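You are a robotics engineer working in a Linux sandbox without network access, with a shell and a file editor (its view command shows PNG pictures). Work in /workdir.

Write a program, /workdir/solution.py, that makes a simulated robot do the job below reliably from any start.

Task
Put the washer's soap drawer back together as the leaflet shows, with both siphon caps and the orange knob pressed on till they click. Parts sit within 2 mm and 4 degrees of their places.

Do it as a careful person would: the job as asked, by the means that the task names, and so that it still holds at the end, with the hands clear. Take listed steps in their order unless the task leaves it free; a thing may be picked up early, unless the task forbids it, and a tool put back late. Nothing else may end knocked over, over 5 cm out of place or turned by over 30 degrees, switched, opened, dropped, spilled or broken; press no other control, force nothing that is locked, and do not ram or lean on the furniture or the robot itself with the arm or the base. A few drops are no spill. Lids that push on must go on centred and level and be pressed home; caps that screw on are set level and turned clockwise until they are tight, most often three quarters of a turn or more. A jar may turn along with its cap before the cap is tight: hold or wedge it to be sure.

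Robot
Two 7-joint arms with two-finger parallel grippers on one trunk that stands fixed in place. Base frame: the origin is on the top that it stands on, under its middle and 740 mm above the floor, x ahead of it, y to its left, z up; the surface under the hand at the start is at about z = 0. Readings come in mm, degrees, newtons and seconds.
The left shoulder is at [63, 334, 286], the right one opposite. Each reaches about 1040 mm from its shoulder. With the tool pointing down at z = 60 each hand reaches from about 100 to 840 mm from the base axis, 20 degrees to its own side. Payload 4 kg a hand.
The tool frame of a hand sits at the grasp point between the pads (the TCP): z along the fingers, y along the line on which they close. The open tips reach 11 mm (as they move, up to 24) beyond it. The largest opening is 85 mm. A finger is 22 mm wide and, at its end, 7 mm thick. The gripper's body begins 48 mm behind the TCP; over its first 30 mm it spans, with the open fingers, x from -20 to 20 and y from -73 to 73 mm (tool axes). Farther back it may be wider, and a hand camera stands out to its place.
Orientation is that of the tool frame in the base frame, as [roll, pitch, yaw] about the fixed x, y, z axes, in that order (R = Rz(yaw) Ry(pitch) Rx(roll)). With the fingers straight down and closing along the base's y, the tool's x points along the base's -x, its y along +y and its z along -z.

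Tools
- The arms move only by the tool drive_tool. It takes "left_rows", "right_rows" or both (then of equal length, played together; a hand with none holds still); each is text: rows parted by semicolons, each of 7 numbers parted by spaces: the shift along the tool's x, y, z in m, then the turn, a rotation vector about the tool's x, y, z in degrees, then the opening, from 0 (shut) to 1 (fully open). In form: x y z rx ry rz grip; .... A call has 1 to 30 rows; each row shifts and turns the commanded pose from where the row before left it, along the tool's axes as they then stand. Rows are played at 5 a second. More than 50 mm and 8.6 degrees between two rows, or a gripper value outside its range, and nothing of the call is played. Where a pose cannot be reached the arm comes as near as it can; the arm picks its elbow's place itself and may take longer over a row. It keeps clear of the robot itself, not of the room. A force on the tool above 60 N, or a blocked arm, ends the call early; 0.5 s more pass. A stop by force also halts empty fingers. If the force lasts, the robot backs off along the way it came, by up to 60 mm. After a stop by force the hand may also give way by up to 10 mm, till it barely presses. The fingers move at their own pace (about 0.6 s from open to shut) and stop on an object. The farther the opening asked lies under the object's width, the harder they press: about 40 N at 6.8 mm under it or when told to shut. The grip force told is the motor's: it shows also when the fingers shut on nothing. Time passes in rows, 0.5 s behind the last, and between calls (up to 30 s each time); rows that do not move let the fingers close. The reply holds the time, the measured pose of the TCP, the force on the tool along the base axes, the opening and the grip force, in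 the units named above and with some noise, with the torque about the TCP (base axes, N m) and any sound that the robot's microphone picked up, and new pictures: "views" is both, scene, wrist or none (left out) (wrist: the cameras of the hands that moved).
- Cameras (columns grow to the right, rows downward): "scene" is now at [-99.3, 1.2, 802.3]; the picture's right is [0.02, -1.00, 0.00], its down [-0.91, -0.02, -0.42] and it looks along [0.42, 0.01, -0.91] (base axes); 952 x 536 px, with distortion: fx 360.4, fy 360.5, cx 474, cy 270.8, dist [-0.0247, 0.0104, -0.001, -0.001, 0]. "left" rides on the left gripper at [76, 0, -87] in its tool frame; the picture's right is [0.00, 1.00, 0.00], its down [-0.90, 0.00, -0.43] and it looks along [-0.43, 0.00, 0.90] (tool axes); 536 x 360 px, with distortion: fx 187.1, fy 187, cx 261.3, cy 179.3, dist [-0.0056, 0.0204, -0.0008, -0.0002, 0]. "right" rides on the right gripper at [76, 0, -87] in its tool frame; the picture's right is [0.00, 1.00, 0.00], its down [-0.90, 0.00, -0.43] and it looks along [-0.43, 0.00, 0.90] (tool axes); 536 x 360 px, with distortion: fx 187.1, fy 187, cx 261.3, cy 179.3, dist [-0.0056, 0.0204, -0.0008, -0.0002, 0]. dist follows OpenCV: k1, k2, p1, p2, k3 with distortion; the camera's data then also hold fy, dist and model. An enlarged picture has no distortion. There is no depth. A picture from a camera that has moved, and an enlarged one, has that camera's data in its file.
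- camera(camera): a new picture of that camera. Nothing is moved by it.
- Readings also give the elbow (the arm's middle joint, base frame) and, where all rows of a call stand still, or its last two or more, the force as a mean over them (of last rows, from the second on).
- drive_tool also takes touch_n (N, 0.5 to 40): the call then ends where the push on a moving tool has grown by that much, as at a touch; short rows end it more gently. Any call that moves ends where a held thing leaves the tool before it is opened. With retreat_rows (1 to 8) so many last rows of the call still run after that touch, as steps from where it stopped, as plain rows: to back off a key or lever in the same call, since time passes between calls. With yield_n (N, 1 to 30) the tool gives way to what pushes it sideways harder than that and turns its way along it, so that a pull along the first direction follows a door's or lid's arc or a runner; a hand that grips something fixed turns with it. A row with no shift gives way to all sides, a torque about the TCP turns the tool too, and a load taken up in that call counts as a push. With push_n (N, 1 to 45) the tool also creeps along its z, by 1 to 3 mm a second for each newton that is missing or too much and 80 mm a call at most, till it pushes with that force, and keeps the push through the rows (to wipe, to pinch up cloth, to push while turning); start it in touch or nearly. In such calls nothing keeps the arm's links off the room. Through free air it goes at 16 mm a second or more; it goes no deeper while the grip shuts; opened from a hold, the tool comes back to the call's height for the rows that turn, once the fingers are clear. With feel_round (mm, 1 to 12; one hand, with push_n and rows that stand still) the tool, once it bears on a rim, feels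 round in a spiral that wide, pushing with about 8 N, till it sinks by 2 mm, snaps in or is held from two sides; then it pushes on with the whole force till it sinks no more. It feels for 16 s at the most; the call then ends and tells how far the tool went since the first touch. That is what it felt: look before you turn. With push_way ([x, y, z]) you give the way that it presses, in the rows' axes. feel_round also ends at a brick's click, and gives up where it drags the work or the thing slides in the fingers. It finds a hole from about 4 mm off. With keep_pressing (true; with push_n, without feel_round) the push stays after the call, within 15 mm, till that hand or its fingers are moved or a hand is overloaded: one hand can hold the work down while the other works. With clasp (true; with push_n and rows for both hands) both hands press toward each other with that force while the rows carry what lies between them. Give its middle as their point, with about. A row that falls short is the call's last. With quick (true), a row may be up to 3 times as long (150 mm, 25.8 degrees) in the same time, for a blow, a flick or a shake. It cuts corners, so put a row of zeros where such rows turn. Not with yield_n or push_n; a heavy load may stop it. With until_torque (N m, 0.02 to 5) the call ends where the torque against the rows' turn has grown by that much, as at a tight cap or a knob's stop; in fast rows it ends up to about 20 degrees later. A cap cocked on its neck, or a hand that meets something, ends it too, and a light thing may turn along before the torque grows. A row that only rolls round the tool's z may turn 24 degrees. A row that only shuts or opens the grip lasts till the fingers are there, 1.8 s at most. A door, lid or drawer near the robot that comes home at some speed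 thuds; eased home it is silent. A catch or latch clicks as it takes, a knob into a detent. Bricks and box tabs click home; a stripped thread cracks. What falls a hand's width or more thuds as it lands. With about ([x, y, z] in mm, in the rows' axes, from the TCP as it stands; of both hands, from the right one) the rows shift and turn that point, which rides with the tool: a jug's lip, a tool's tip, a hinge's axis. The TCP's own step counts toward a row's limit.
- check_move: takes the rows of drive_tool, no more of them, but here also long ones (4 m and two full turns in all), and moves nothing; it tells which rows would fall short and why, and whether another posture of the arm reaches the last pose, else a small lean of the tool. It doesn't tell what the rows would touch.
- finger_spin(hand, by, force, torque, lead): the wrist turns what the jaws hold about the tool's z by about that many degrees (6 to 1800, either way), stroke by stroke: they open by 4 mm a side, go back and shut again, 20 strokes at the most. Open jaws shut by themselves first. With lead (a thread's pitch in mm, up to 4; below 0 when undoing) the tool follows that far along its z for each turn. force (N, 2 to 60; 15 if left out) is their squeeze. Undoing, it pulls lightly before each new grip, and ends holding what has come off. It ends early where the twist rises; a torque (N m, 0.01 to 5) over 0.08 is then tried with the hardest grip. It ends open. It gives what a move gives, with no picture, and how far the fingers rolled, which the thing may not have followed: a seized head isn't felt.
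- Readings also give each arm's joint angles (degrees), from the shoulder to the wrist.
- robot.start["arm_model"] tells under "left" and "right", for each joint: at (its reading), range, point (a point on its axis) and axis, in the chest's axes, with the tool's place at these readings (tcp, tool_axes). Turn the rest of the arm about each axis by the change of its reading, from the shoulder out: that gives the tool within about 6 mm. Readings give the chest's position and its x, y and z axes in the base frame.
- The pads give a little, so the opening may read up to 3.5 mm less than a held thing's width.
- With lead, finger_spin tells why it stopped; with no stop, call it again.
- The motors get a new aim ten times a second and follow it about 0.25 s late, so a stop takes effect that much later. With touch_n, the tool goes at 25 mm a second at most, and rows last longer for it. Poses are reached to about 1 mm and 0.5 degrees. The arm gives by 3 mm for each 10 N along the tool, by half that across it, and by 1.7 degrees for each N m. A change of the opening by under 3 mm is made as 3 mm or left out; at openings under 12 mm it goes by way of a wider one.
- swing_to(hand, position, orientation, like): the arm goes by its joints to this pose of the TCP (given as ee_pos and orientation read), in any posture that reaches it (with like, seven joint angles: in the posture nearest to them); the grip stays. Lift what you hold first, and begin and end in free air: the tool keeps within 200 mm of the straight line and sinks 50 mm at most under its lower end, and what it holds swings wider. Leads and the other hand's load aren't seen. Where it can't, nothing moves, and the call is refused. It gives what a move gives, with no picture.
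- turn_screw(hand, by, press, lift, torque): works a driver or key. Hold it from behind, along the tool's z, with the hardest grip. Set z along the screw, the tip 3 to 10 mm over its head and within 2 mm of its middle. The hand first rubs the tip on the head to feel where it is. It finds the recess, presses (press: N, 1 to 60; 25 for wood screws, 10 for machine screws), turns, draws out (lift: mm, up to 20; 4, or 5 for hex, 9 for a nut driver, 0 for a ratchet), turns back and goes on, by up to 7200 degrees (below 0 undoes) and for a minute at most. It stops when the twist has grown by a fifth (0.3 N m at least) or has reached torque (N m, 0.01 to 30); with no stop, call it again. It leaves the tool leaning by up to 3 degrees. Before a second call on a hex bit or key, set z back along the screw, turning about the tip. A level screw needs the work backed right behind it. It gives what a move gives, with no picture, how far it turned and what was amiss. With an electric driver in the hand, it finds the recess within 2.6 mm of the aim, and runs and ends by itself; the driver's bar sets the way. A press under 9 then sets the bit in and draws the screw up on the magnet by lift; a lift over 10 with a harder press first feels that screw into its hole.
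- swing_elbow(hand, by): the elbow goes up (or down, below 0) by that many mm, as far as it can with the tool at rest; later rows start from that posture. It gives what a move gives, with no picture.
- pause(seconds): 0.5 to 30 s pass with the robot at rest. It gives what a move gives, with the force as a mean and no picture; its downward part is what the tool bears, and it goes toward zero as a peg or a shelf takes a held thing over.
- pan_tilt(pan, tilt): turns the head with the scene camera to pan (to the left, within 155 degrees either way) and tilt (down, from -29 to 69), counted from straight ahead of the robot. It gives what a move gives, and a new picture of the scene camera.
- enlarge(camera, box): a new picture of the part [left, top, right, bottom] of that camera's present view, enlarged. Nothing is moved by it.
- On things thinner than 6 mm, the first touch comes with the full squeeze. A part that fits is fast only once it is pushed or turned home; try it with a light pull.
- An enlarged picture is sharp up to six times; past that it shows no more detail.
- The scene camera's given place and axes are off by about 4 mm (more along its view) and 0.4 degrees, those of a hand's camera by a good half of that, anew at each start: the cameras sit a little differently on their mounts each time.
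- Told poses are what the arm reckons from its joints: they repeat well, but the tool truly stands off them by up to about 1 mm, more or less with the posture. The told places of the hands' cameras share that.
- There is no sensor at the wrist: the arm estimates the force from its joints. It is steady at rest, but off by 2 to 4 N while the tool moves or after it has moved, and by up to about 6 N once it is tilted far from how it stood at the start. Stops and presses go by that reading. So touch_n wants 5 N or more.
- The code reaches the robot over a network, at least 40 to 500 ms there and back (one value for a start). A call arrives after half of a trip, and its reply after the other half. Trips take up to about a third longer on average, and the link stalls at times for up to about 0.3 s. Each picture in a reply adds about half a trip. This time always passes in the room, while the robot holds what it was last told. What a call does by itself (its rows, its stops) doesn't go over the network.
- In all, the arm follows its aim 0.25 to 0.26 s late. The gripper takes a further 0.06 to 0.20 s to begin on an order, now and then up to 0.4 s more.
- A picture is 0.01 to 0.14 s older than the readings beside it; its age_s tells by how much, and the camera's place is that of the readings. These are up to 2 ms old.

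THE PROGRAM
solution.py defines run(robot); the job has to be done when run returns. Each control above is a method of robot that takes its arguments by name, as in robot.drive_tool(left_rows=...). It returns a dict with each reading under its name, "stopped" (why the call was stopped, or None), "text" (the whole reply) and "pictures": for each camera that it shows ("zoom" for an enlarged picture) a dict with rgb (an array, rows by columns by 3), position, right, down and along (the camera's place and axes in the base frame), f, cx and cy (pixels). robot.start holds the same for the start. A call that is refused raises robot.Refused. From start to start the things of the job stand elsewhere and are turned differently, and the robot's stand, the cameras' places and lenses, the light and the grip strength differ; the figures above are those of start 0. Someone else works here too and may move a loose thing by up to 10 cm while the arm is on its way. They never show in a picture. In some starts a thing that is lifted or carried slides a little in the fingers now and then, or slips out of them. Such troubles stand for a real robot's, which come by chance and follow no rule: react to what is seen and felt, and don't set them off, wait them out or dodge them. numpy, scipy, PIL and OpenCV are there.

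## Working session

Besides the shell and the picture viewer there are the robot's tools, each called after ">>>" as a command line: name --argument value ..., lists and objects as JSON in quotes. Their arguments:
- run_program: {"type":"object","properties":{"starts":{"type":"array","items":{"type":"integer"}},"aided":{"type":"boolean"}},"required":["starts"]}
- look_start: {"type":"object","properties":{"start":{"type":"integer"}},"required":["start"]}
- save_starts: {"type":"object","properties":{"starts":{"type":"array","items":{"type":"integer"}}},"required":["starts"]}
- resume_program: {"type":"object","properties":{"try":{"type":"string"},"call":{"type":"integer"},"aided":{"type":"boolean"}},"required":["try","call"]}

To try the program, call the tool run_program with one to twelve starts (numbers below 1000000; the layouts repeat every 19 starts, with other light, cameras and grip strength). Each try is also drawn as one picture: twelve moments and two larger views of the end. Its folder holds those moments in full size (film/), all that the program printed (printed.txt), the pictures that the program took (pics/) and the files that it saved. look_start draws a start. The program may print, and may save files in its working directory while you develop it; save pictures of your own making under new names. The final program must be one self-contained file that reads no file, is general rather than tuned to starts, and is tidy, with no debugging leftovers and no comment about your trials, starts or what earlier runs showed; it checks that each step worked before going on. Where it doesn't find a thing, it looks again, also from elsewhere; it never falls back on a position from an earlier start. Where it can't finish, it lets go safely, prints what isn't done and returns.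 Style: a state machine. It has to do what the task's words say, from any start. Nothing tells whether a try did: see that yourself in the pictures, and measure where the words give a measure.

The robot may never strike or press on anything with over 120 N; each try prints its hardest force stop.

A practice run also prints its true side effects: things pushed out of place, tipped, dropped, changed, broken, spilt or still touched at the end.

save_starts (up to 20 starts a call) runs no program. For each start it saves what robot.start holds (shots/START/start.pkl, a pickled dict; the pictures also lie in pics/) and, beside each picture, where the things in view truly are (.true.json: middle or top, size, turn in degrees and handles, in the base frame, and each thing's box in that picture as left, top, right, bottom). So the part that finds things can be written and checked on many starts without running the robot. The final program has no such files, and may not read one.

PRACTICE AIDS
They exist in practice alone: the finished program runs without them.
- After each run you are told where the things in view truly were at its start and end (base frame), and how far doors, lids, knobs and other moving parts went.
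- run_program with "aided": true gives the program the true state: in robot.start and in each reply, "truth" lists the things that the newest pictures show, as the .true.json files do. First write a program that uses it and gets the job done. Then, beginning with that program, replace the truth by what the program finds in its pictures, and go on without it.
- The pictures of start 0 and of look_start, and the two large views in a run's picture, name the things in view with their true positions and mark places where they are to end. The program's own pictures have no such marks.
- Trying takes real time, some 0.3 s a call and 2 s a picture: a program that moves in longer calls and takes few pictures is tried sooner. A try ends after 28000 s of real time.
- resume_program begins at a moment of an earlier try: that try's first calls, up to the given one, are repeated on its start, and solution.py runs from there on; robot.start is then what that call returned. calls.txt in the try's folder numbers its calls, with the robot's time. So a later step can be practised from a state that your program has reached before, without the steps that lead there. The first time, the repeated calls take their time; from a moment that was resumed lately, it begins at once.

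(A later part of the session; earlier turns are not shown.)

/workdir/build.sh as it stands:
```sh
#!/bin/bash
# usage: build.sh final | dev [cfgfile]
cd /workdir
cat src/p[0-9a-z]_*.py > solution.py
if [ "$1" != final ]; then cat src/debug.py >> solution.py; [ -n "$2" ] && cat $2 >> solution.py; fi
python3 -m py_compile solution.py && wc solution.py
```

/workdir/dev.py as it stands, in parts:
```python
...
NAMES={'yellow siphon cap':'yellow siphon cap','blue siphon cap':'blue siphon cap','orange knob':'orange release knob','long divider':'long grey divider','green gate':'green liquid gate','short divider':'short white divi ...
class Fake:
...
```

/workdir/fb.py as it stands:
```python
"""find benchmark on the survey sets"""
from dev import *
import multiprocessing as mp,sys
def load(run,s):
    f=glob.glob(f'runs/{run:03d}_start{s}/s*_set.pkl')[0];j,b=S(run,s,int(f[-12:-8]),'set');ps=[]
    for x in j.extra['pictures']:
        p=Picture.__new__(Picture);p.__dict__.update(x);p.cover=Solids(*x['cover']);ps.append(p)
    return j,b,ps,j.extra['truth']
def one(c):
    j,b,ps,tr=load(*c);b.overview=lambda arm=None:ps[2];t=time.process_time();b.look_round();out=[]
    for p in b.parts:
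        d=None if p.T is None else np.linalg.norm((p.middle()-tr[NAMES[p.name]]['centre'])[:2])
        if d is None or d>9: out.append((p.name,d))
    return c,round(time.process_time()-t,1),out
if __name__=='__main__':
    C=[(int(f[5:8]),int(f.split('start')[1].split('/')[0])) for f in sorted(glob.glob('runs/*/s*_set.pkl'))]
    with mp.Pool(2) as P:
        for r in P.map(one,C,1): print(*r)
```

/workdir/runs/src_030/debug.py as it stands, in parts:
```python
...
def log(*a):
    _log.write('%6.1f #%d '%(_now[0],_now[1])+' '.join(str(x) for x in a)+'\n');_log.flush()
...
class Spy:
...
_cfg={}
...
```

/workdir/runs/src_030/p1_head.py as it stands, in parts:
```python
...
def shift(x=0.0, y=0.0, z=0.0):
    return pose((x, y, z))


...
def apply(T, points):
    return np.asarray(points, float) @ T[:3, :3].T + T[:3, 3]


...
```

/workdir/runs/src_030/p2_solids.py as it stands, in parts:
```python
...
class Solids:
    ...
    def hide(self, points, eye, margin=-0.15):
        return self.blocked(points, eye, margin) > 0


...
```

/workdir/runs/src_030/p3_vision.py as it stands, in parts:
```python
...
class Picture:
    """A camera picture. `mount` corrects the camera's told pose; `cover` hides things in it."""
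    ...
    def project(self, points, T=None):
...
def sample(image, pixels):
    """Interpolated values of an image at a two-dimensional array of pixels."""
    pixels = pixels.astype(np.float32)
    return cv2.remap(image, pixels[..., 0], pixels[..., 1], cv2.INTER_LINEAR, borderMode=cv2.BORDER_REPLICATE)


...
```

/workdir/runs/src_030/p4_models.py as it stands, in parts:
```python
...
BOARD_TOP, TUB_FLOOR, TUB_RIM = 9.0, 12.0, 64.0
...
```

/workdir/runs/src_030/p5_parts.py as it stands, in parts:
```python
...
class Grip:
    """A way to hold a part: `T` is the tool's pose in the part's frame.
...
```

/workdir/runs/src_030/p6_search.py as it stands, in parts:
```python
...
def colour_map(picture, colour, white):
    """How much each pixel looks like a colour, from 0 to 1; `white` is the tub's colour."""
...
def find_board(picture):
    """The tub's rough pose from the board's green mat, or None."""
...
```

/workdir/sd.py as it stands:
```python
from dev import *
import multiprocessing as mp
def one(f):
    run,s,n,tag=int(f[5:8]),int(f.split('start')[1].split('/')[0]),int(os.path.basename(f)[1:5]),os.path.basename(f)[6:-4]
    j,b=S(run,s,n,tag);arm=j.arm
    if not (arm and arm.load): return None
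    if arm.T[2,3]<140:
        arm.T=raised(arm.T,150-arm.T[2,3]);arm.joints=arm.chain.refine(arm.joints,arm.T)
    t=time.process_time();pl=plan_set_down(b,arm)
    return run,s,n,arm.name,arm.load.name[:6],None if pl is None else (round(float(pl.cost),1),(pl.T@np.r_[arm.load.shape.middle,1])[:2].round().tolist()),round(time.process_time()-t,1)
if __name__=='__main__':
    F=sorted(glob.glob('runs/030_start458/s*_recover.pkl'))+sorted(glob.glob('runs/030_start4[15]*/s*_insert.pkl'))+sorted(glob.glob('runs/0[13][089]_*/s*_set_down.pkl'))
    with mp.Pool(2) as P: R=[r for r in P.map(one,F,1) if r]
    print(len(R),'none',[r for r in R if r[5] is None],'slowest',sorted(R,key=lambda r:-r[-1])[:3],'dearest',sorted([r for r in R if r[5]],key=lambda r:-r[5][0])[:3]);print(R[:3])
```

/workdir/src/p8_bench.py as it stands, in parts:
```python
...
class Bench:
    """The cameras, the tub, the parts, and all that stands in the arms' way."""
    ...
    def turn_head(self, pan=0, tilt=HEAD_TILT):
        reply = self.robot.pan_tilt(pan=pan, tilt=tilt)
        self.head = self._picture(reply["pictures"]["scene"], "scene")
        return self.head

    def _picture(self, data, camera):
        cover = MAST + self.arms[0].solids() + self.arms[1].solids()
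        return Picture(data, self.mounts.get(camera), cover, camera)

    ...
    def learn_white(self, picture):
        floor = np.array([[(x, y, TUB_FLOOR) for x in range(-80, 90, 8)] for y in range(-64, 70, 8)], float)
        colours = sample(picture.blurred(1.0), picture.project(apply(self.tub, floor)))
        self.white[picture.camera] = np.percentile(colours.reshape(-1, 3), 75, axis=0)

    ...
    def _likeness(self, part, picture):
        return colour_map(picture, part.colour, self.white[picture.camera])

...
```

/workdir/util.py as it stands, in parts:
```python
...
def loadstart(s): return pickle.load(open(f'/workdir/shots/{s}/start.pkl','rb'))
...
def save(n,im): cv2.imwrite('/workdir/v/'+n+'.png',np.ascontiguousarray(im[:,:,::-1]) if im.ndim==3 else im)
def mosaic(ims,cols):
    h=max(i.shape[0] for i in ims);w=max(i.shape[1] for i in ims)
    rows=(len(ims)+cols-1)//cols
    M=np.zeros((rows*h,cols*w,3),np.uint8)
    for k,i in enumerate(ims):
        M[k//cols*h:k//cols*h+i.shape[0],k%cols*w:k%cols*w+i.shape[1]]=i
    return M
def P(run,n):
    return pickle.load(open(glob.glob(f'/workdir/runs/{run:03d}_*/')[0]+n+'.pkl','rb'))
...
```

```bash
cd /workdir; grep -B2 -A4 "pre sup 0.47" runs/030_start511/log.txt | cut -c1-170; echo; grep -B2 -A3 "pre sup 0.56" runs/030_start209/log.txt | cut -c1-170; echo; grep -B3 -A4 "sup 0.49" runs/030_start209/log.txt | cut -c1-170;echo; grep -B3 -A4 "measure.*sup 0.53" runs/030_start451/log.txt | cut -c1-170; echo; grep -B5 -A1 "BACK_OUT" runs/030_start475/log.txt | cut -c1-170
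```

```text
 104.3 #42    load sup 0.91 n 160 chg [ 0.13  1.2  -0.29 -0.01  0.03  0.17] drift [ 0. -0. -1.] vs grip [-0.02  1.2  -1.66  0.2  -0.31  0.23] w 19.2 
 110.9 #46    load sup 0.75 n 349 chg [-0.24  0.   -0.65 -0.    1.11  0.21] drift [ 0.2 -0.4 -1.4 -0.4  0.4 -5.3] vs grip [-0.57  1.2  -2.31  0.2   0.8   0.44] w 19.2 
 114.0 #48    pre sup 0.47 n 189 chg [-2.05  1.41  0.11  0.02 -0.   -0.03] 
 124.6 #54 CARRY yellow siphon cap
 137.8 #58 ALIGN yellow siphon cap
 138.7 #61    anchor left sup 0.87 n 996 [ 0.6   0.8  -0.36 -0.03 -0.   -0.03]
 138.7 #63    anchor right sup 0.84 n 619 [ 0.32 -0.03  0.78 -0.22  0.13  0.08]

 118.4 #47    load sup 0.89 n 201 chg [-0.44 -1.49 -0.14  0.17  1.12  0.06] drift [-0.   0.   0.4] vs grip [-0.98 -1.45 -0.04 -0.34  1.11  0.01] w 20.8 
 123.9 #51    load sup 0.71 n 408 chg [-0.84  0.33  1.   -0.04 -0.07 -0.14] drift [-0.6  1.   3.5 -0.4  0.1 -0.9] vs grip [-1.81 -1.13  0.97 -0.38  1.04 -0.13] w 20.8 
 127.2 #53    pre sup 0.56 n 199 chg [-0.06  1.62 -0.05 -0.02 -0.    0.02] 
 139.1 #59 CARRY yellow siphon cap
 159.6 #65 ALIGN yellow siphon cap
 160.6 #68    anchor left sup 0.85 n 624 [ 0.02  0.73  0.54 -0.25  0.11  0.03]

 718.2 #380 LOCATE softener cover
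 729.2 #384    at {'soften': ([417, -85, 28], [362.0, -85.0, 23.0])}
 729.2 #384 INSPECT softener cover
 742.5 #390    measure softener cover sup 0.49 [317, 76] mid [421.22 -84.81  21.54] rot [  0.25  -0.39 179.93] drift [ 0.3  1.   1.  -0.5  1.   0.4 -1.4  0.2  1.4]
 742.5 #390 SEARCH softener cover
 771.5 #404    hunt spot [390. -79.  30.] truth [362.0, -85.0, 23.0] 0
 771.5 #404    measure softener cover sup 0.90 [1905, 307, 16, 778] mid [362.49 -84.67  21.69] rot [-0.08 -0.12  0.  ] drift [ 0.3 -0.4  1.2  0.4 -0.2 -0.6 -0.6  0.1  0.5
 771.5 #404 CHOOSE softener cover

 192.3 #97 LOCATE blue siphon cap
 203.7 #100    at {'blue s': ([426, -343, 10], [425.0, -343.0, 10.0])}
 203.7 #100 INSPECT blue siphon cap
 221.2 #106    measure blue siphon cap sup 0.53 [119, 19] mid [ 425.78 -342.6    10.18] rot [-38.91  81.56  41.57] drift [ 0.6  0.3 -5.6 -0.5 -0.1 -3.  -0.9 -0.2 -1.7]
 221.2 #106 SEARCH blue siphon cap
 244.0 #118    hunt spot [ 437. -387.   30.] truth [450.0, -395.0, 10.0] 90
 244.0 #118    measure blue siphon cap sup 0.83 [312, 240] mid [ 451.11 -395.51   10.29] rot [-92.75 -16.88 -54.01] drift [ 0.3  0.4 -3.3  0.4 -0.4 -3.4 -0.4 -0.  -1.3 -0
 244.0 #118 CHOOSE blue siphon cap

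 848.5 #532    load sup 0.83 n 802 chg [ 0.17 -0.03  0.19 -1.34  0.03 -0.01] drift [-0.  -0.   0.4  0.1  0.1 -0.4 -0.1  0.  -0.3] vs grip [-0.43  0.07  0.17 -1.6   0.15 -
 854.3 #539    off [-0.29 -0.48 60.29  0.04  0.4  -0.02] yaw -0
 854.3 #539 INSERT drawer front
 856.6 #540    > drive_tool left {'touch_n': 8.0} stopped in row 9 (left hand): the force on the tool changed by as much [] p [206.1, 90.1, 148.1] F [0.4, -0.8, 1.4] w 13
 856.6 #540    off [ 0.26 -0.08 51.49  0.04  0.3  -0.12] yaw -0
 856.6 #540 BACK_OUT drawer front
 857.8 #541 ALIGN drawer front
```

```bash
cd /workdir; grep -B9 -A1 "has been moved" runs/030_start209/log.txt | cut -c1-200; ls runs/030_start209/d03[5-9]*.jpg
```

```text
 742.5 #390    measure softener cover sup 0.49 [317, 76] mid [421.22 -84.81  21.54] rot [  0.25  -0.39 179.93] drift [ 0.3  1.   1.  -0.5  1.   0.4 -1.4  0.2  1.4]
 742.5 #390 SEARCH softener cover
 771.5 #404    hunt spot [390. -79.  30.] truth [362.0, -85.0, 23.0] 0
 771.5 #404    measure softener cover sup 0.90 [1905, 307, 16, 778] mid [362.49 -84.67  21.69] rot [-0.08 -0.12  0.  ] drift [ 0.3 -0.4  1.2  0.4 -0.2 -0.6 -0.6  0.1  0.5  0.3  0.4  0.8]
 771.5 #404 CHOOSE softener cover
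 771.5 #404    pick right cost 4.7 grip [ 20.     0.    34.78 180.    -0.     0.  ] 14 True skew [0. 0. 0.] open 28 slant 0 cpu 0
 783.5 #407    pre sup 0.97 n 290 chg [ 0.51  0.07 -0.13 -0.04  0.06  0.01] 
 783.5 #407 TAKE softener cover
 786.5 #409    pre sup 0.02 n 263 chg [-0.15  0.44  0.   -0.    0.    0.01] 
 786.5 #409 !! SETBACK it has been moved
 786.5 #409 RECOVER softener cover
runs/030_start209/d0356_load_short_divider.jpg
runs/030_start209/d0369_load_short_divider.jpg
runs/030_start209/d0390_measure_softener_cover.jpg
```

```bash
cd /workdir; ./build.sh dev
cat > dg.sh <<'E'
#!/bin/bash
cd /workdir
for d in runs/$1_start*; do echo "$(basename $d) refused $(grep -c REFUSED $d/log.txt) backout $(grep -c BACK_OUT $d/log.txt) search $(grep -c ' SEARCH' $d/log.txt) slid $(grep -c SLID $d/log.txt) thud $(grep -c thud $d/log.txt) load $(grep -o 'load sup [0-9.]*' $d/log.txt | sort | head -1 | cut -c10-) check $(grep -o 'check sup [0-9.]*' $d/log.txt | grep -v 0.00| sort | head -1 | cut -c11- | tr '\n' ' ') pre $(grep -o 'pre sup [0-9.]*' $d/log.txt | sort | head -2 | cut -c9- | tr '\n' ' ') meas $(grep 'measure' $d/log.txt | grep -o 'sup [0-9.]*' | sort | head -2 | cut -c5- | tr '\n' ' ')"; done
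E
chmod +x dg.sh
```

```text
  2413  14405 120349 solution.py
```

>>> run_program --starts '[458,472,494,518,406,469,435,507,411,519,439,427]' --aided true

```text
start 458: the program ran to its end; ended at 820 s after 487 calls; force stops 0; side effects: none; picture: runs/031_start458/film.png
truly, at the start (base frame, mm): long grey divider middle [320.0, 165.0, 34.0], turned -90.0 degrees; short white divider middle [365.0, 275.0, 34.0], turned -90.0 degrees; green liquid gate middle [265.0, 275.0, 41.0], turned -90.0 degrees; blue softener cover middle [362.0, -185.0, 23.0], turned -90.0 degrees; white drawer front middle [222.0, -250.0, 45.0], turned -90.0 degrees; blue siphon cap middle [315.0, -256.0, 19.0], turned 91.0 degrees; yellow siphon cap middle [352.0, -267.0, 19.0], turned 164.0 degrees; orange release knob middle [445.0, -311.0, 20.0], turned 126.0 degrees; soap drawer leaflet middle [590.0, -5.0, 133.0], turned -89.0 degrees; soap drawer tub middle [319.0, -10.0, 37.0], turned -90.0 degrees; green work board middle [320.0, -10.0, 12.0], turned -90.0 degrees
truly, at the end (base frame, mm): long grey divider middle [331.0, -10.0, 38.0], turned -90.0 degrees; short white divider middle [361.0, -52.0, 38.0], turned -90.0 degrees; green liquid gate middle [361.0, 31.0, 45.0], turned -90.0 degrees; blue softener cover middle [291.0, -52.0, 72.0], turned -90.0 degrees; white drawer front middle [204.0, -11.0, 48.0], turned -90.0 degrees; blue siphon cap middle [319.0, -52.0, 37.0], turned -180.0 degrees; yellow siphon cap middle [400.0, -52.0, 37.0], turned 118.0 degrees; orange release knob middle [405.0, 32.0, 60.0], turned 136.0 degrees
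The soap drawer is together.

start 472: the program ran to its end; ended at 851 s after 488 calls; force stops 0; side effects: none; picture: runs/031_start472/film.png
truly, at the start (base frame, mm): long grey divider middle [320.0, 165.0, 34.0], turned -90.0 degrees; short white divider middle [365.0, 275.0, 34.0], turned -90.0 degrees; green liquid gate middle [265.0, 275.0, 41.0], turned -90.0 degrees; blue softener cover middle [362.0, -185.0, 23.0], turned -90.0 degrees; white drawer front middle [187.0, -240.0, 45.0], turned -95.0 degrees; blue siphon cap middle [435.0, -297.0, 19.0], turned -32.0 degrees; yellow siphon cap middle [346.0, -269.0, 19.0], turned 29.0 degrees; orange release knob middle [384.0, -429.0, 11.0], turned 114.0 degrees; soap drawer leaflet middle [581.0, -50.0, 133.0], turned -91.0 degrees; soap drawer tub middle [319.0, -10.0, 37.0], turned -90.0 degrees; green work board middle [320.0, -10.0, 12.0], turned -90.0 degrees
truly, at the end (base frame, mm): long grey divider middle [331.0, -10.0, 38.0], turned -90.0 degrees; short white divider middle [361.0, -52.0, 38.0], turned -90.0 degrees; green liquid gate middle [361.0, 32.0, 45.0], turned -90.0 degrees; blue softener cover middle [291.0, -52.0, 72.0], turned -90.0 degrees; white drawer front middle [203.0, -11.0, 48.0], turned -90.0 degrees; blue siphon cap middle [319.0, -52.0, 37.0], turned 180.0 degrees; yellow siphon cap middle [400.0, -52.0, 37.0], turned 179.0 degrees; orange release knob middle [405.0, 32.0, 60.0], turned 139.0 degrees
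The soap drawer is together.

start 494: the program ran to its end; ended at 832 s after 499 calls; force stops 0; side effects: none; picture: runs/031_start494/film.png
truly, at the start (base frame, mm): long grey divider middle [320.0, 265.0, 34.0], turned -90.0 degrees; short white divider middle [365.0, 375.0, 34.0], turned -90.0 degrees; green liquid gate middle [265.0, 375.0, 41.0], turned -90.0 degrees; blue softener cover middle [362.0, -85.0, 23.0], turned -90.0 degrees; white drawer front middle [148.0, -148.0, 41.0], turned 109.0 degrees; blue siphon cap middle [339.0, -157.0, 19.0], turned 132.0 degrees; yellow siphon cap middle [402.0, -294.0, 10.0], turned 41.0 degrees; orange release knob middle [388.0, -227.0, 20.0], turned 60.0 degrees; soap drawer leaflet middle [584.0, 101.0, 133.0], turned -91.0 degrees; soap drawer tub middle [319.0, 90.0, 37.0], turned -90.0 degrees; green work board middle [320.0, 90.0, 12.0], turned -90.0 degrees
truly, at the end (base frame, mm): long grey divider middle [331.0, 90.0, 38.0], turned -90.0 degrees; short white divider middle [360.0, 48.0, 38.0], turned -90.0 degrees; green liquid gate middle [361.0, 132.0, 45.0], turned -90.0 degrees; blue softener cover middle [291.0, 48.0, 72.0], turned -90.0 degrees; white drawer front middle [203.0, 90.0, 48.0], turned -90.0 degrees; blue siphon cap middle [319.0, 48.0, 37.0], turned 179.0 degrees; yellow siphon cap middle [400.0, 48.0, 37.0], turned -74.0 degrees; orange release knob middle [405.0, 132.0, 60.0], turned 41.0 degrees; navy hand towel middle [462.0, -746.0, 384.0], its own corners [[450.0, -548.0, 210.0], [454.0, -935.0, 219.0], [466.0, -946.0, 212.0], [478.0, -568.0, 219.0]], 6% lying open
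The soap drawer is together.

start 518: the program ran to its end; ended at 794 s after 498 calls; force stops 0; side effects: none; picture: runs/031_start518/film.png
truly, at the start (base frame, mm): long grey divider middle [320.0, 265.0, 34.0], turned -90.0 degrees; short white divider middle [365.0, 375.0, 34.0], turned -90.0 degrees; green liquid gate middle [265.0, 375.0, 41.0], turned -90.0 degrees; blue softener cover middle [362.0, -85.0, 23.0], turned -90.0 degrees; white drawer front middle [129.0, -155.0, 41.0], turned -42.0 degrees; blue siphon cap middle [348.0, -226.0, 19.0], turned -139.0 degrees; yellow siphon cap middle [279.0, -246.0, 19.0], turned 11.0 degrees; orange release knob middle [427.0, -229.0, 20.0], turned 2.0 degrees; soap drawer leaflet middle [584.0, 56.0, 133.0], turned -93.0 degrees; soap drawer tub middle [319.0, 90.0, 37.0], turned -90.0 degrees; green work board middle [320.0, 90.0, 12.0], turned -90.0 degrees
truly, at the end (base frame, mm): long grey divider middle [331.0, 90.0, 38.0], turned -90.0 degrees; short white divider middle [361.0, 48.0, 38.0], turned -90.0 degrees; green liquid gate middle [361.0, 132.0, 45.0], turned -90.0 degrees; blue softener cover middle [291.0, 48.0, 72.0], turned -90.0 degrees; white drawer front middle [203.0, 90.0, 48.0], turned -90.0 degrees; blue siphon cap middle [319.0, 48.0, 37.0], turned -89.0 degrees; yellow siphon cap middle [400.0, 48.0, 37.0], turned -91.0 degrees; orange release knob middle [405.0, 132.0, 60.0], turned -22.0 degrees; navy hand towel middle [462.0, -746.0, 384.0], its own corners [[450.0, -548.0, 210.0], [454.0, -935.0, 219.0], [466.0, -946.0, 212.0], [478.0, -568.0, 219.0]], 6% lying open
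The soap drawer is together.

start 406: the program ran to its end; ended at 973 s after 597 calls; force stops 0; side effects: none; picture: runs/031_start406/film.png
truly, at the start (base frame, mm): long grey divider middle [355.0, 185.0, 22.0], turned 68.0 degrees; short white divider middle [365.0, 325.0, 34.0], turned -90.0 degrees; green liquid gate middle [265.0, 325.0, 41.0], turned -90.0 degrees; blue softener cover middle [362.0, -135.0, 23.0], turned -90.0 degrees; white drawer front middle [244.0, -287.0, 45.0], turned -94.0 degrees; blue siphon cap middle [433.0, -344.0, 10.0], turned -113.0 degrees; yellow siphon cap middle [472.0, -271.0, 15.0], turned 8.0 degrees; orange release knob middle [326.0, -314.0, 20.0], turned 146.0 degrees; soap drawer leaflet middle [582.0, 26.0, 133.0], turned -91.0 degrees; soap drawer tub middle [319.0, 40.0, 37.0], turned -90.0 degrees; green work board middle [320.0, 40.0, 12.0], turned -90.0 degrees
truly, at the end (base frame, mm): long grey divider middle [331.0, 39.0, 38.0], turned -90.0 degrees; short white divider middle [361.0, -3.0, 38.0], turned -90.0 degrees; green liquid gate middle [361.0, 81.0, 45.0], turned -90.0 degrees; blue softener cover middle [291.0, -2.0, 72.0], turned -90.0 degrees; white drawer front middle [203.0, 39.0, 48.0], turned -90.0 degrees; blue siphon cap middle [318.0, -3.0, 37.0], turned 179.0 degrees; yellow siphon cap middle [399.0, -3.0, 37.0], turned -91.0 degrees; orange release knob middle [405.0, 81.0, 60.0], turned -37.0 degrees
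orange knob: laid down to be taken anew
The soap drawer is together.

start 469: the program ran to its end; ended at 782 s after 488 calls; force stops 0; side effects: none; picture: runs/031_start469/film.png
truly, at the start (base frame, mm): long grey divider middle [270.0, 165.0, 34.0], turned -90.0 degrees; short white divider middle [315.0, 275.0, 34.0], turned -90.0 degrees; green liquid gate middle [215.0, 275.0, 41.0], turned -90.0 degrees; blue softener cover middle [346.0, -185.0, 23.0], turned -122.0 degrees; white drawer front middle [172.0, -250.0, 45.0], turned -90.0 degrees; blue siphon cap middle [341.0, -411.0, 10.0], turned -67.0 degrees; yellow siphon cap middle [247.0, -402.0, 10.0], turned -76.0 degrees; orange release knob middle [420.0, -377.0, 11.0], turned -157.0 degrees; soap drawer leaflet middle [540.0, -10.0, 133.0], turned -90.0 degrees; soap drawer tub middle [269.0, -10.0, 37.0], turned -90.0 degrees; green work board middle [270.0, -10.0, 12.0], turned -90.0 degrees
truly, at the end (base frame, mm): long grey divider middle [280.0, -10.0, 38.0], turned -90.0 degrees; short white divider middle [310.0, -52.0, 38.0], turned -90.0 degrees; green liquid gate middle [310.0, 31.0, 45.0], turned -90.0 degrees; blue softener cover middle [241.0, -52.0, 72.0], turned -90.0 degrees; white drawer front middle [153.0, -11.0, 48.0], turned -90.0 degrees; blue siphon cap middle [268.0, -52.0, 37.0], turned -10.0 degrees; yellow siphon cap middle [349.0, -52.0, 37.0], turned 176.0 degrees; orange release knob middle [354.0, 32.0, 60.0], turned -128.0 degrees
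The soap drawer is together.

start 435: the program ran to its end; ended at 876 s after 501 calls; force stops 0; side effects: none; picture: runs/031_start435/film.png
truly, at the start (base frame, mm): long grey divider middle [353.0, 292.0, 15.0], turned -143.0 degrees; short white divider middle [365.0, 375.0, 34.0], turned -90.0 degrees; green liquid gate middle [265.0, 375.0, 41.0], turned -90.0 degrees; blue softener cover middle [388.0, -78.0, 23.0], turned 116.0 degrees; white drawer front middle [222.0, -150.0, 45.0], turned -90.0 degrees; blue siphon cap middle [323.0, -193.0, 19.0], turned 37.0 degrees; yellow siphon cap middle [443.0, -178.0, 19.0], turned 0.0 degrees; orange release knob middle [352.0, -246.0, 20.0], turned 14.0 degrees; soap drawer leaflet middle [583.0, 91.0, 133.0], turned -89.0 degrees; soap drawer tub middle [319.0, 90.0, 37.0], turned -90.0 degrees; green work board middle [320.0, 90.0, 12.0], turned -90.0 degrees
truly, at the end (base frame, mm): long grey divider middle [331.0, 90.0, 38.0], turned -90.0 degrees; short white divider middle [361.0, 49.0, 38.0], turned -90.0 degrees; green liquid gate middle [361.0, 132.0, 45.0], turned -90.0 degrees; blue softener cover middle [291.0, 49.0, 72.0], turned -90.0 degrees; white drawer front middle [203.0, 91.0, 48.0], turned -90.0 degrees; blue siphon cap middle [319.0, 49.0, 37.0], turned 179.0 degrees; yellow siphon cap middle [400.0, 49.0, 37.0], turned -179.0 degrees; orange release knob middle [405.0, 133.0, 60.0], turned -12.0 degrees; navy hand towel middle [462.0, -746.0, 384.0], its own corners [[450.0, -548.0, 210.0], [454.0, -935.0, 219.0], [467.0, -946.0, 212.0], [478.0, -568.0, 219.0]], 6% lying open
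The soap drawer is together.

start 507: the program ran to its end; ended at 821 s after 492 calls; force stops 0; side effects: none; picture: runs/031_start507/film.png
truly, at the start (base frame, mm): long grey divider middle [270.0, 165.0, 34.0], turned -90.0 degrees; short white divider middle [315.0, 275.0, 34.0], turned -90.0 degrees; green liquid gate middle [215.0, 275.0, 41.0], turned -90.0 degrees; blue softener cover middle [346.0, -185.0, 23.0], turned -122.0 degrees; white drawer front middle [172.0, -250.0, 45.0], turned -90.0 degrees; blue siphon cap middle [341.0, -411.0, 10.0], turned -67.0 degrees; yellow siphon cap middle [247.0, -402.0, 10.0], turned -76.0 degrees; orange release knob middle [420.0, -377.0, 11.0], turned -157.0 degrees; soap drawer leaflet middle [540.0, -10.0, 133.0], turned -90.0 degrees; soap drawer tub middle [269.0, -10.0, 37.0], turned -90.0 degrees; green work board middle [270.0, -10.0, 12.0], turned -90.0 degrees
truly, at the end (base frame, mm): long grey divider middle [280.0, -11.0, 38.0], turned -90.0 degrees; short white divider middle [311.0, -53.0, 38.0], turned -90.0 degrees; green liquid gate middle [311.0, 32.0, 45.0], turned -90.0 degrees; blue softener cover middle [240.0, -52.0, 72.0], turned -90.0 degrees; white drawer front middle [153.0, -10.0, 48.0], turned -90.0 degrees; blue siphon cap middle [268.0, -52.0, 37.0], turned -10.0 degrees; yellow siphon cap middle [349.0, -53.0, 37.0], turned -179.0 degrees; orange release knob middle [354.0, 31.0, 60.0], turned -120.0 degrees
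The soap drawer is together.

start 411: the program ran to its end; ended at 964 s after 523 calls; force stops 0; side effects: none; picture: runs/031_start411/film.png
truly, at the start (base frame, mm): long grey divider middle [320.0, 115.0, 34.0], turned -90.0 degrees; short white divider middle [365.0, 225.0, 34.0], turned -90.0 degrees; green liquid gate middle [265.0, 225.0, 41.0], turned -90.0 degrees; blue softener cover middle [362.0, -235.0, 23.0], turned -90.0 degrees; white drawer front middle [222.0, -300.0, 45.0], turned -90.0 degrees; blue siphon cap middle [497.0, -415.0, 10.0], turned -73.0 degrees; yellow siphon cap middle [366.0, -336.0, 19.0], turned 95.0 degrees; orange release knob middle [344.0, -449.0, 12.0], turned -5.0 degrees; soap drawer leaflet middle [590.0, -64.0, 133.0], turned -91.0 degrees; soap drawer tub middle [319.0, -60.0, 37.0], turned -90.0 degrees; green work board middle [320.0, -60.0, 12.0], turned -90.0 degrees; navy hand towel middle [462.0, -896.0, 384.0], its own corners [[450.0, -698.0, 210.0], [454.0, -1085.0, 219.0], [466.0, -1096.0, 212.0], [478.0, -718.0, 219.0]], 6% lying open
truly, at the end (base frame, mm): long grey divider middle [331.0, -60.0, 38.0], turned -90.0 degrees; short white divider middle [361.0, -103.0, 38.0], turned -90.0 degrees; green liquid gate middle [361.0, -18.0, 45.0], turned -90.0 degrees; blue softener cover middle [291.0, -102.0, 72.0], turned -90.0 degrees; white drawer front middle [203.0, -61.0, 48.0], turned -90.0 degrees; blue siphon cap middle [319.0, -103.0, 37.0], turned 0.0 degrees; yellow siphon cap middle [400.0, -103.0, 37.0], turned -179.0 degrees; orange release knob middle [405.0, -19.0, 60.0], turned 70.0 degrees
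The soap drawer is together.

start 519: the program ran to its end; ended at 811 s after 502 calls; force stops 0; side effects: none; picture: runs/031_start519/film.png
truly, at the start (base frame, mm): long grey divider middle [320.0, 265.0, 34.0], turned -90.0 degrees; short white divider middle [365.0, 375.0, 34.0], turned -90.0 degrees; green liquid gate middle [265.0, 375.0, 41.0], turned -90.0 degrees; blue softener cover middle [362.0, -85.0, 23.0], turned -90.0 degrees; white drawer front middle [222.0, -150.0, 45.0], turned -90.0 degrees; blue siphon cap middle [394.0, -308.0, 10.0], turned 75.0 degrees; yellow siphon cap middle [417.0, -254.0, 19.0], turned 89.0 degrees; orange release knob middle [288.0, -264.0, 20.0], turned 62.0 degrees; soap drawer tub middle [319.0, 90.0, 37.0], turned -90.0 degrees; soap drawer leaflet middle [590.0, 90.0, 133.0], turned -90.0 degrees; green work board middle [320.0, 90.0, 12.0], turned -90.0 degrees
truly, at the end (base frame, mm): long grey divider middle [330.0, 91.0, 38.0], turned -90.0 degrees; short white divider middle [361.0, 49.0, 38.0], turned -90.0 degrees; green liquid gate middle [361.0, 132.0, 45.0], turned -90.0 degrees; blue softener cover middle [290.0, 49.0, 72.0], turned -90.0 degrees; white drawer front middle [202.0, 91.0, 48.0], turned -90.0 degrees; yellow siphon cap middle [399.0, 48.0, 37.0], turned -90.0 degrees; orange release knob middle [404.0, 132.0, 60.0], turned 41.0 degrees; navy hand towel middle [462.0, -746.0, 384.0], its own corners [[450.0, -548.0, 210.0], [454.0, -935.0, 219.0], [466.0, -946.0, 212.0], [478.0, -568.0, 219.0]], 6% lying open
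The soap drawer is together.

start 439: the program ran to its end; ended at 752 s after 487 calls; force stops 0; side effects: none; picture: runs/031_start439/film.png
truly, at the start (base frame, mm): long grey divider middle [320.0, 165.0, 34.0], turned -90.0 degrees; short white divider middle [365.0, 275.0, 34.0], turned -90.0 degrees; green liquid gate middle [265.0, 275.0, 41.0], turned -90.0 degrees; blue softener cover middle [362.0, -185.0, 23.0], turned -90.0 degrees; white drawer front middle [222.0, -250.0, 45.0], turned -90.0 degrees; blue siphon cap middle [315.0, -256.0, 19.0], turned 91.0 degrees; yellow siphon cap middle [352.0, -267.0, 19.0], turned 164.0 degrees; orange release knob middle [445.0, -311.0, 20.0], turned 126.0 degrees; soap drawer leaflet middle [590.0, -5.0, 133.0], turned -89.0 degrees; soap drawer tub middle [319.0, -10.0, 37.0], turned -90.0 degrees; green work board middle [320.0, -10.0, 12.0], turned -90.0 degrees
truly, at the end (base frame, mm): long grey divider middle [330.0, -9.0, 38.0], turned -90.0 degrees; short white divider middle [361.0, -51.0, 38.0], turned -90.0 degrees; green liquid gate middle [360.0, 33.0, 45.0], turned -90.0 degrees; blue softener cover middle [291.0, -51.0, 72.0], turned -90.0 degrees; white drawer front middle [203.0, -10.0, 48.0], turned -90.0 degrees; yellow siphon cap middle [399.0, -52.0, 37.0], turned 120.0 degrees; orange release knob middle [404.0, 32.0, 60.0], turned 129.0 degrees
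The soap drawer is together.

start 427: the program ran to its end; ended at 1092 s after 624 calls; force stops 0; side effects: none; picture: runs/031_start427/film.png
truly, at the start (base frame, mm): long grey divider middle [368.0, 205.0, 21.0], turned -90.0 degrees; short white divider middle [365.0, 375.0, 34.0], turned -90.0 degrees; green liquid gate middle [265.0, 375.0, 41.0], turned -90.0 degrees; blue softener cover middle [432.0, -104.0, 23.0], turned -177.0 degrees; white drawer front middle [99.0, -150.0, 36.0], turned 95.0 degrees; blue siphon cap middle [280.0, -223.0, 19.0], turned 68.0 degrees; yellow siphon cap middle [348.0, -287.0, 10.0], turned -176.0 degrees; orange release knob middle [429.0, -220.0, 20.0], turned -83.0 degrees; soap drawer leaflet middle [593.0, 90.0, 133.0], turned -90.0 degrees; soap drawer tub middle [319.0, 90.0, 37.0], turned -90.0 degrees; green work board middle [320.0, 90.0, 12.0], turned -90.0 degrees
truly, at the end (base frame, mm): long grey divider middle [330.0, 89.0, 38.0], turned -90.0 degrees; short white divider middle [360.0, 47.0, 38.0], turned -90.0 degrees; green liquid gate middle [360.0, 131.0, 45.0], turned -90.0 degrees; blue softener cover middle [290.0, 47.0, 72.0], turned -90.0 degrees; white drawer front middle [202.0, 90.0, 48.0], turned -90.0 degrees; yellow siphon cap middle [399.0, 48.0, 37.0], turned 135.0 degrees; orange release knob middle [404.0, 132.0, 60.0], turned -111.0 degrees; navy hand towel middle [462.0, -746.0, 384.0], its own corners [[450.0, -548.0, 210.0], [454.0, -935.0, 219.0], [467.0, -946.0, 212.0], [478.0, -568.0, 219.0]], 6% lying open
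yellow siphon cap: it slipped out of the fingers
long divider: it slipped out of the fingers
long divider: it slipped out of the fingers
long divider: it does not show in the fingers
long divider: it slipped out of the fingers
softener cover: it slipped out of the fingers
The soap drawer is together.
```

```bash
cd /workdir; ./dg.sh 031; grep -n "pick \|SETBACK\|SLID\|thud\|TAKE\|CARRY\|HAND_OVER\|ALIGN\|INSERT\|left the" runs/031_start427/log.txt | sed -n '1,12p;30,75p' | cut -c1-175
```

```text
031_start406 refused 0 backout 0 search 1 slid 0 thud 0 load 0.74 check 0.69  pre 0.74 0.76  meas 0.69 0.72 
031_start411 refused 0 backout 0 search 0 slid 0 thud 0 load 0.75 check 0.75  pre 0.74 0.79  meas 0.73 0.80 
031_start427 refused 1 backout 0 search 0 slid 1 thud 3 load 0.39 check 0.72  pre 0.66 0.70  meas 0.73 0.81 
031_start435 refused 0 backout 0 search 0 slid 0 thud 0 load 0.72 check 0.75  pre 0.73 0.75  meas 0.72 0.79 
031_start439 refused 0 backout 0 search 0 slid 0 thud 0 load 0.72 check 0.75  pre 0.75 0.75  meas 0.77 0.77 
031_start458 refused 0 backout 0 search 0 slid 0 thud 0 load 0.75 check 0.73  pre 0.72 0.75  meas 0.77 0.79 
031_start469 refused 0 backout 0 search 0 slid 0 thud 0 load 0.73 check 0.75  pre 0.74 0.76  meas 0.77 0.81 
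031_start472 refused 0 backout 1 search 0 slid 0 thud 0 load 0.76 check 0.74  pre 0.68 0.73  meas 0.76 0.85 
031_start494 refused 0 backout 0 search 0 slid 0 thud 0 load 0.67 check 0.74  pre 0.74 0.75  meas 0.85 0.86 
031_start507 refused 0 backout 0 search 0 slid 0 thud 0 load 0.71 check 0.74  pre 0.79 0.81  meas 0.73 0.84 
031_start518 refused 0 backout 0 search 0 slid 0 thud 0 load 0.74 check 0.73  pre 0.77 0.78  meas 0.82 0.84 
031_start519 refused 0 backout 0 search 0 slid 0 thud 0 load 0.77 check 0.71  pre 0.68 0.78  meas 0.80 0.83 
8:  72.2 #30    pick right cost 16.6 grip [ -21.63   -4.6    14.24 -136.54  -14.35 -104.77] 20.8 False skew [0. 0. 0.] open 35 slant 17 cpu 4
10:  79.6 #33 TAKE yellow siphon cap
12:  91.7 #40 HAND_OVER yellow siphon cap
13:  93.3 #41    > swing_to right {} stopped (right hand): the held thing left the tool; the commanded pose [] p [388.3, -262.8, 132.9] F [-3.6, 0.1, -0.1] w 0.0
14:  93.3 #41 !! SETBACK it slipped out of the fingers
22: 123.0 #55    pick right cost 12.0 grip [-16.59   0.     8.   127.28   0.   127.28] 20.8 False skew [0. 0. 0.] open 35 slant 2 cpu 4
24: 131.6 #58 TAKE yellow siphon cap
26: 143.6 #65 HAND_OVER yellow siphon cap
30: 170.9 #78 CARRY yellow siphon cap
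31: 192.8 #84 ALIGN yellow siphon cap
41: 199.1 #100 INSERT yellow siphon cap
58: 250.4 #125    pick left cost 11.8 grip [-16.59   0.     8.     0.    90.     0.  ] 20.8 False skew [0. 0. 0.] open 35 slant 2 cpu 4
144: 517.0 #287    > swing_to left {} stopped (left hand): the held thing left the tool; the commanded pose  ['heard: thud'] p [350.7, 288.3, 149.7] F [0.8, -3.1, -1.0] w 0.0
145: 517.0 #287 !! SETBACK it slipped out of the fingers
152: 536.4 #297    pick right cost 15.5 grip [ 30.    26.6   22.    69.28  69.28 -69.28] 11 False skew [0. 0. 0.] open 25 slant 8 cpu 3
154: 549.3 #302 TAKE long divider
156: 561.5 #309 HAND_OVER long divider
158: 571.4 #313    load sup 0.54 n 263 chg [ 1.12 -1.31  7.83  0.37  4.56  1.14] drift [-0.  -0.   0.2] vs grip [ 0. -0.  0.  0.  0.  0.] w 10.9 SLID
159: 571.4 #313 HAND_OVER long divider
161: 577.5 #315 !! SETBACK it does not show in the fingers
163: 581.2 #316    > swing_to right {} stopped (right hand): the held thing left the tool; the commanded pose ['heard: thud'] p [362.4, 114.3, 217.0] F [-0.1, -0.3, 1.2] w 0.0
164: 581.2 #316 !! SETBACK it slipped out of the fingers
171: 601.1 #326    pick right cost 16.3 grip [ 30.   -26.6   22.   -69.28  69.28  69.28] 11 False skew [0. 0. 0.] open 25 slant 22 cpu 4
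173: 618.2 #331 TAKE long divider
175: 629.5 #337 HAND_OVER long divider
179: 653.8 #351 CARRY long divider
180: 670.6 #356 ALIGN long divider
190: 681.1 #373 INSERT long divider
204: 724.2 #392    pick right cost 6.6 grip [   0.     -6.26   62.22 -119.27 -119.27  -15.7 ] 4 True skew [0. 0. 0.] open 18 slant 15 cpu 1
206: 735.2 #397 TAKE green gate
208: 747.5 #403 CARRY green gate
209: 756.1 #406 ALIGN green gate
219: 764.7 #425 INSERT green gate
233: 802.4 #446    pick left cost 5.6 grip [   0.      0.     46.19  127.28 -127.28    0.  ] 4 True skew [0. 0. 0.] open 18 slant 0 cpu 1
235: 817.0 #452 TAKE short divider
237: 829.9 #459 CARRY short divider
238: 838.8 #462 ALIGN short divider
248: 844.9 #479 INSERT short divider
262: 886.3 #502    pick left cost 5.3 grip [ 20.     0.    34.78 180.    -0.     0.  ] 14 True skew [0. 0. 0.] open 28 slant 0 cpu 1
264: 896.7 #507 TAKE softener cover
266: 908.0 #513 CARRY softener cover
267: 910.0 #514    > swing_to left {} stopped (left hand): the held thing left the tool; the commanded pose  ['heard: thud'] p [417.6, -100.1, 144.1] F [0.5, 0.1, 0.0] w 0.0
268: 910.0 #514 !! SETBACK it slipped out of the fingers
275: 934.0 #525    pick left cost 5.3 grip [ 20.     0.    34.78 180.    -0.     0.  ] 14 True skew [0. 0. 0.] open 28 slant 0 cpu 1
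277: 945.3 #530 TAKE softener cover
279: 956.9 #536 CARRY softener cover
280: 969.0 #540 ALIGN softener cover
290: 974.2 #556 INSERT softener cover
304:1012.6 #578    pick left cost 8.5 grip [  0.     0.    84.28 127.28 127.28   0.  ] 14 True skew [0. 0. 0.] open 28 slant 1 cpu 0
306:1023.7 #583 TAKE drawer front
308:1035.9 #590 CARRY drawer front
309:1048.4 #594 ALIGN drawer front
319:1055.5 #607 INSERT drawer front
```

```bash
cd /workdir; sed -n '126,146p;157,162p' runs/031_start427/log.txt | cut -c1-190; ls runs/031_start427/d03[01]*load*.jpg; python3 -c "
import cv2,glob,numpy as np
fs=sorted(glob.glob('runs/031_start427/d031*load*.jpg'));cv2.imwrite('v/a.png',np.hstack([cv2.imread(f) for f in fs]))"
```

```text
 452.7 #258 CHOOSE long divider
 452.7 #258    pick left cost 11.8 grip [ 30.    26.6   22.    69.28  69.28 -69.28] 11 False skew [0. 0. 0.] open 25 slant 14 cpu 4
 463.4 #261    pre sup 0.93 n 337 chg [-0.42  0.86  0.03  0.01  0.04  0.01] 
 463.4 #261 TAKE long divider
 465.9 #263    pre sup 0.92 n 320 chg [ 0.22  0.27  0.01 -0.    0.    0.  ] 
 474.2 #267    > drive_tool left {} stopped in row 8 (left hand): the held thing left the tool; the comman [] p [397.7, 216.2, 129.8] F [0.2, -0.4, 0.3] w 0.0
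 474.2 #267 !! SETBACK it slipped out of the fingers
 474.2 #267 RECOVER long divider
 475.8 #268 LOCATE long divider
 480.5 #270    at {'long d': ([381, 212, 16], [377.0, 211.0, 22.0])}
 480.5 #270 INSPECT long divider
 494.2 #277    measure long divider sup 0.90 [1814, 1325, 444, 975] mid [376.84 211.05  22.95] rot [71.76  2.38  4.65] drift [ 0.3 -0.2 -2.4  0.2 -0.4 -0.2  0.1 -0.4  0.  -0.5 -0.5 -0.9 -0.3
 494.2 #277 CHOOSE long divider
 494.2 #277    pick left cost 11.9 grip [ 30.    26.6   22.    69.28  69.28 -69.28] 11 False skew [0. 0. 0.] open 25 slant 18 cpu 2
 502.2 #280    pre sup 0.91 n 337 chg [-0.55  1.44 -0.08  0.01  0.01 -0.03] 
 502.2 #280 TAKE long divider
 504.7 #282    pre sup 0.92 n 319 chg [ 0.21 -0.82  0.05 -0.01  0.02  0.05] 
 513.4 #286 HAND_OVER long divider
 517.0 #287    > swing_to left {} stopped (left hand): the held thing left the tool; the commanded pose  ['heard: thud'] p [350.7, 288.3, 149.7] F [0.8, -3.1, -1.0] w 0.0
 517.0 #287 !! SETBACK it slipped out of the fingers
 517.0 #287 RECOVER long divider
 564.6 #310    REFUSED swing_to it found no way there; nothing moved {'hand': 'right', 'position': [309.2868288285982, 251.208058571077, 150.1230079321034], 'orientation': [-180.0, 44.999999
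 571.4 #313    load sup 0.54 n 263 chg [ 1.12 -1.31  7.83  0.37  4.56  1.14] drift [-0.  -0.   0.2] vs grip [ 0. -0.  0.  0.  0.  0.] w 10.9 SLID
 571.4 #313 HAND_OVER long divider
 577.5 #315    load sup 0.39 n 254 chg [ 0.64  0.68 -2.19  0.21  0.14 -0.09] drift [ 0.   0.  -0.3] vs grip [ 0. -0.  0.  0.  0.  0.] w 10.9 
 577.5 #315 !! SETBACK it does not show in the fingers
 577.5 #315 RECOVER long divider
runs/031_start427/d0313_load_long_divider.jpg
runs/031_start427/d0315_load_long_divider.jpg
```

View /workdir/v/a.png

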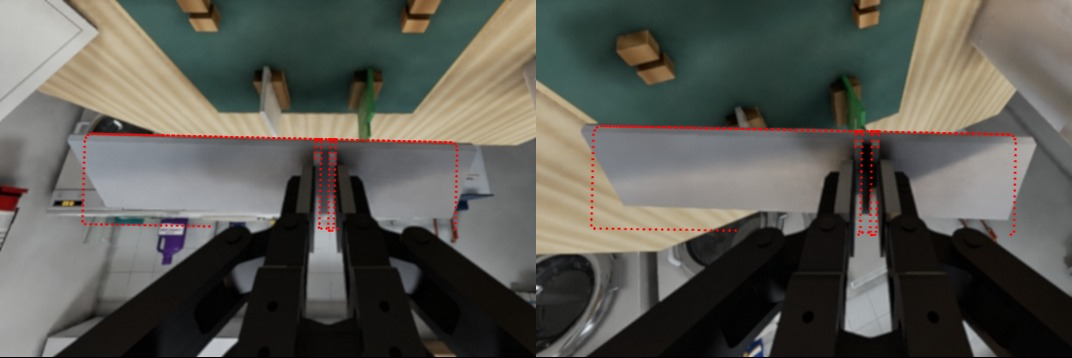

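```bash
cd /workdir; cat > mkresume.py <<'E'
"""mkresume.py RUN START CALL TAG -> cfg_resume.py that restores the job's state from a snapshot"""
import sys,pickle,base64,zlib,numpy as np
run,s,n,tag=int(sys.argv[1]),int(sys.argv[2]),int(sys.argv[3]),sys.argv[4]
d=pickle.load(open(f'runs/{run:03d}_start{s}/s{n:04d}_{tag}.pkl','rb'))
st=pickle.load(open(f'shots/{s if s>=400 or s==209 else s%19}/start.pkl','rb'))
for p in st['pictures'].values(): p['rgb']=np.zeros_like(p['rgb'])
blob=base64.b64encode(zlib.compress(pickle.dumps((d,st)))).decode()
open('cfg_resume.py','w').write(f'''
import base64,zlib
_d,_st=pickle.loads(zlib.decompress(base64.b64decode({blob!r})))
_spy=Spy.__init__
def _init(s,r):
    _spy(s,r);s.start=_st
Spy.__init__=_init
def _setup(j):
    b=j.bench;d=_d
    b.tub,b.leaflet,b.mounts,b.white=d['tub'],d['leaflet'],d['mounts'],d['white']
    for p,x in zip(b.parts,d['parts']): p.__dict__.update(x)
    for a,x in zip(b.arms,d['arms']):
        a.__dict__.update(x);a.load=None if x['load'] is None else b.parts[x['load']]
    j.part=b.parts[d['part']];j.arm=b.arms[d['arm']];j.target=d['target']
    g=d['grip'];j.grip=None if g is None else j.part.grips[g] if isinstance(g,int) else Grip(*g)
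    b.turn_head();j.survey=getattr(j,{tag!r})
_cfg['setup']=_setup
''')
E
python3 mkresume.py 30 458 135 recover; ./build.sh dev cfg_resume.py; sed -n '133,137p' runs/030_start458/calls.txt
```

```text
  2430  14447 134176 solution.py
133 258.7 s enlarge
134 259.1 s enlarge
135 259.4 s enlarge
136 263.4 s drive_tool
137 266.2 s swing_to
```

>>> resume_program --try "030_start458" --call 135 --aided true

```text
start 458: the program ran to its end; ended at 902 s after 391 calls; force stops 0; side effects: none; picture: runs/032_start458/film.png
truly, at the start (base frame, mm): long grey divider middle [320.0, 165.0, 34.0], turned -90.0 degrees; short white divider middle [365.0, 275.0, 34.0], turned -90.0 degrees; green liquid gate middle [265.0, 275.0, 41.0], turned -90.0 degrees; blue softener cover middle [362.0, -185.0, 23.0], turned -90.0 degrees; white drawer front middle [222.0, -250.0, 45.0], turned -90.0 degrees; blue siphon cap middle [315.0, -256.0, 19.0], turned 91.0 degrees; yellow siphon cap middle [352.0, -267.0, 19.0], turned 164.0 degrees; orange release knob middle [445.0, -311.0, 20.0], turned 126.0 degrees; soap drawer leaflet middle [590.0, -5.0, 133.0], turned -89.0 degrees; soap drawer tub middle [319.0, -10.0, 37.0], turned -90.0 degrees; green work board middle [320.0, -10.0, 12.0], turned -90.0 degrees
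truly, at the end (base frame, mm): long grey divider middle [329.0, -9.0, 38.0], turned -90.0 degrees; short white divider middle [360.0, -52.0, 38.0], turned -90.0 degrees; green liquid gate middle [360.0, 32.0, 45.0], turned -90.0 degrees; blue softener cover middle [290.0, -52.0, 72.0], turned -90.0 degrees; white drawer front middle [202.0, -10.0, 48.0], turned -90.0 degrees; blue siphon cap middle [317.0, -52.0, 37.0], turned -155.0 degrees; yellow siphon cap middle [398.0, -52.0, 37.0], turned 121.0 degrees; orange release knob middle [403.0, 32.0, 60.0], turned 113.0 degrees
The soap drawer is together.
```

```bash
cd /workdir; cat > allfind.py <<'E'
from dev import *
import multiprocessing as mp
def one(s):
    b=Bench(Fake(s));p=b._picture(b.robot.start['pictures']['scene'],'scene');b.head=p
    tr={t['name']:t for t in json.load(open(f'shots/{s}/pics/000_scene.true.json'))['things']}
    c=np.array(tr['green work board']['centre'],float)
    r=find_board(p)
    b.tub=shift(c[0]+10,c[1]);b.learn_white(p)
    pts=apply(b.tub,[(x,y,BOARD_TOP) for x in range(-130,111,10) for y in list(range(-340,-120,10))+list(range(120,341,10))])
    pts=pts[~p.cover.hide(pts,p.eye,10)]
    white=np.percentile(p.rgb.reshape(-1,3),97,axis=0)
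    share=float((sample(colour_map(p,'mat',white),p.project(pts)[None])>.5).mean())
    low=[]
    for part in b.parts:
        t=tr.get(NAMES[part.name])
        if not t or p.cover.hide(np.array([t['centre']],float),p.eye,25)[0]: continue
        u,v=np.rint(p.project(np.array(t['centre'],float))).astype(int)
        k=4 if part.round else 9
        m=float((b._likeness(part,p)[v-k:v+k+1,u-k:u+k+1]>.5).mean())
        if m<.1: low.append((part.name[:6],round(m,2)))
    return s,r is not None and np.linalg.norm(r[:2,3]-b.tub[:2,3])<25,round(share,2),low
if __name__=='__main__':
    with mp.Pool(2) as P: R=P.map(one,[209]+list(range(400,539)))
    print('board missed',[(r[0],r[2]) for r in R if not r[1]]);print('lowest mat share',sorted((r[2],r[0]) for r in R)[:6]);print('weak colour',[(r[0],r[3]) for r in R if r[3]])
E
python3 allfind.py
```

```text
board missed [(404, 0.7), (427, 0.75)]
lowest mat share [(0.56, 511), (0.61, 435), (0.61, 454), (0.61, 530), (0.62, 455), (0.62, 492)]
weak colour [(411, [('yellow', 0.02)])]
```

```bash
cd /workdir; python3 - <<'E'
from dev import *
ims=[]
for s in (404,427):
    p=Picture(loadstart(s)['pictures']['scene']);white=np.percentile(p.rgb.reshape(-1,3),97,axis=0)
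    m=colour_map(p,'mat',white);o=p.rgb.copy();o[m>.5]=(255,0,255);ims.append(o[60:400,200:760])
save('a',mosaic(ims,2))
E
```

```text
(no output)
```

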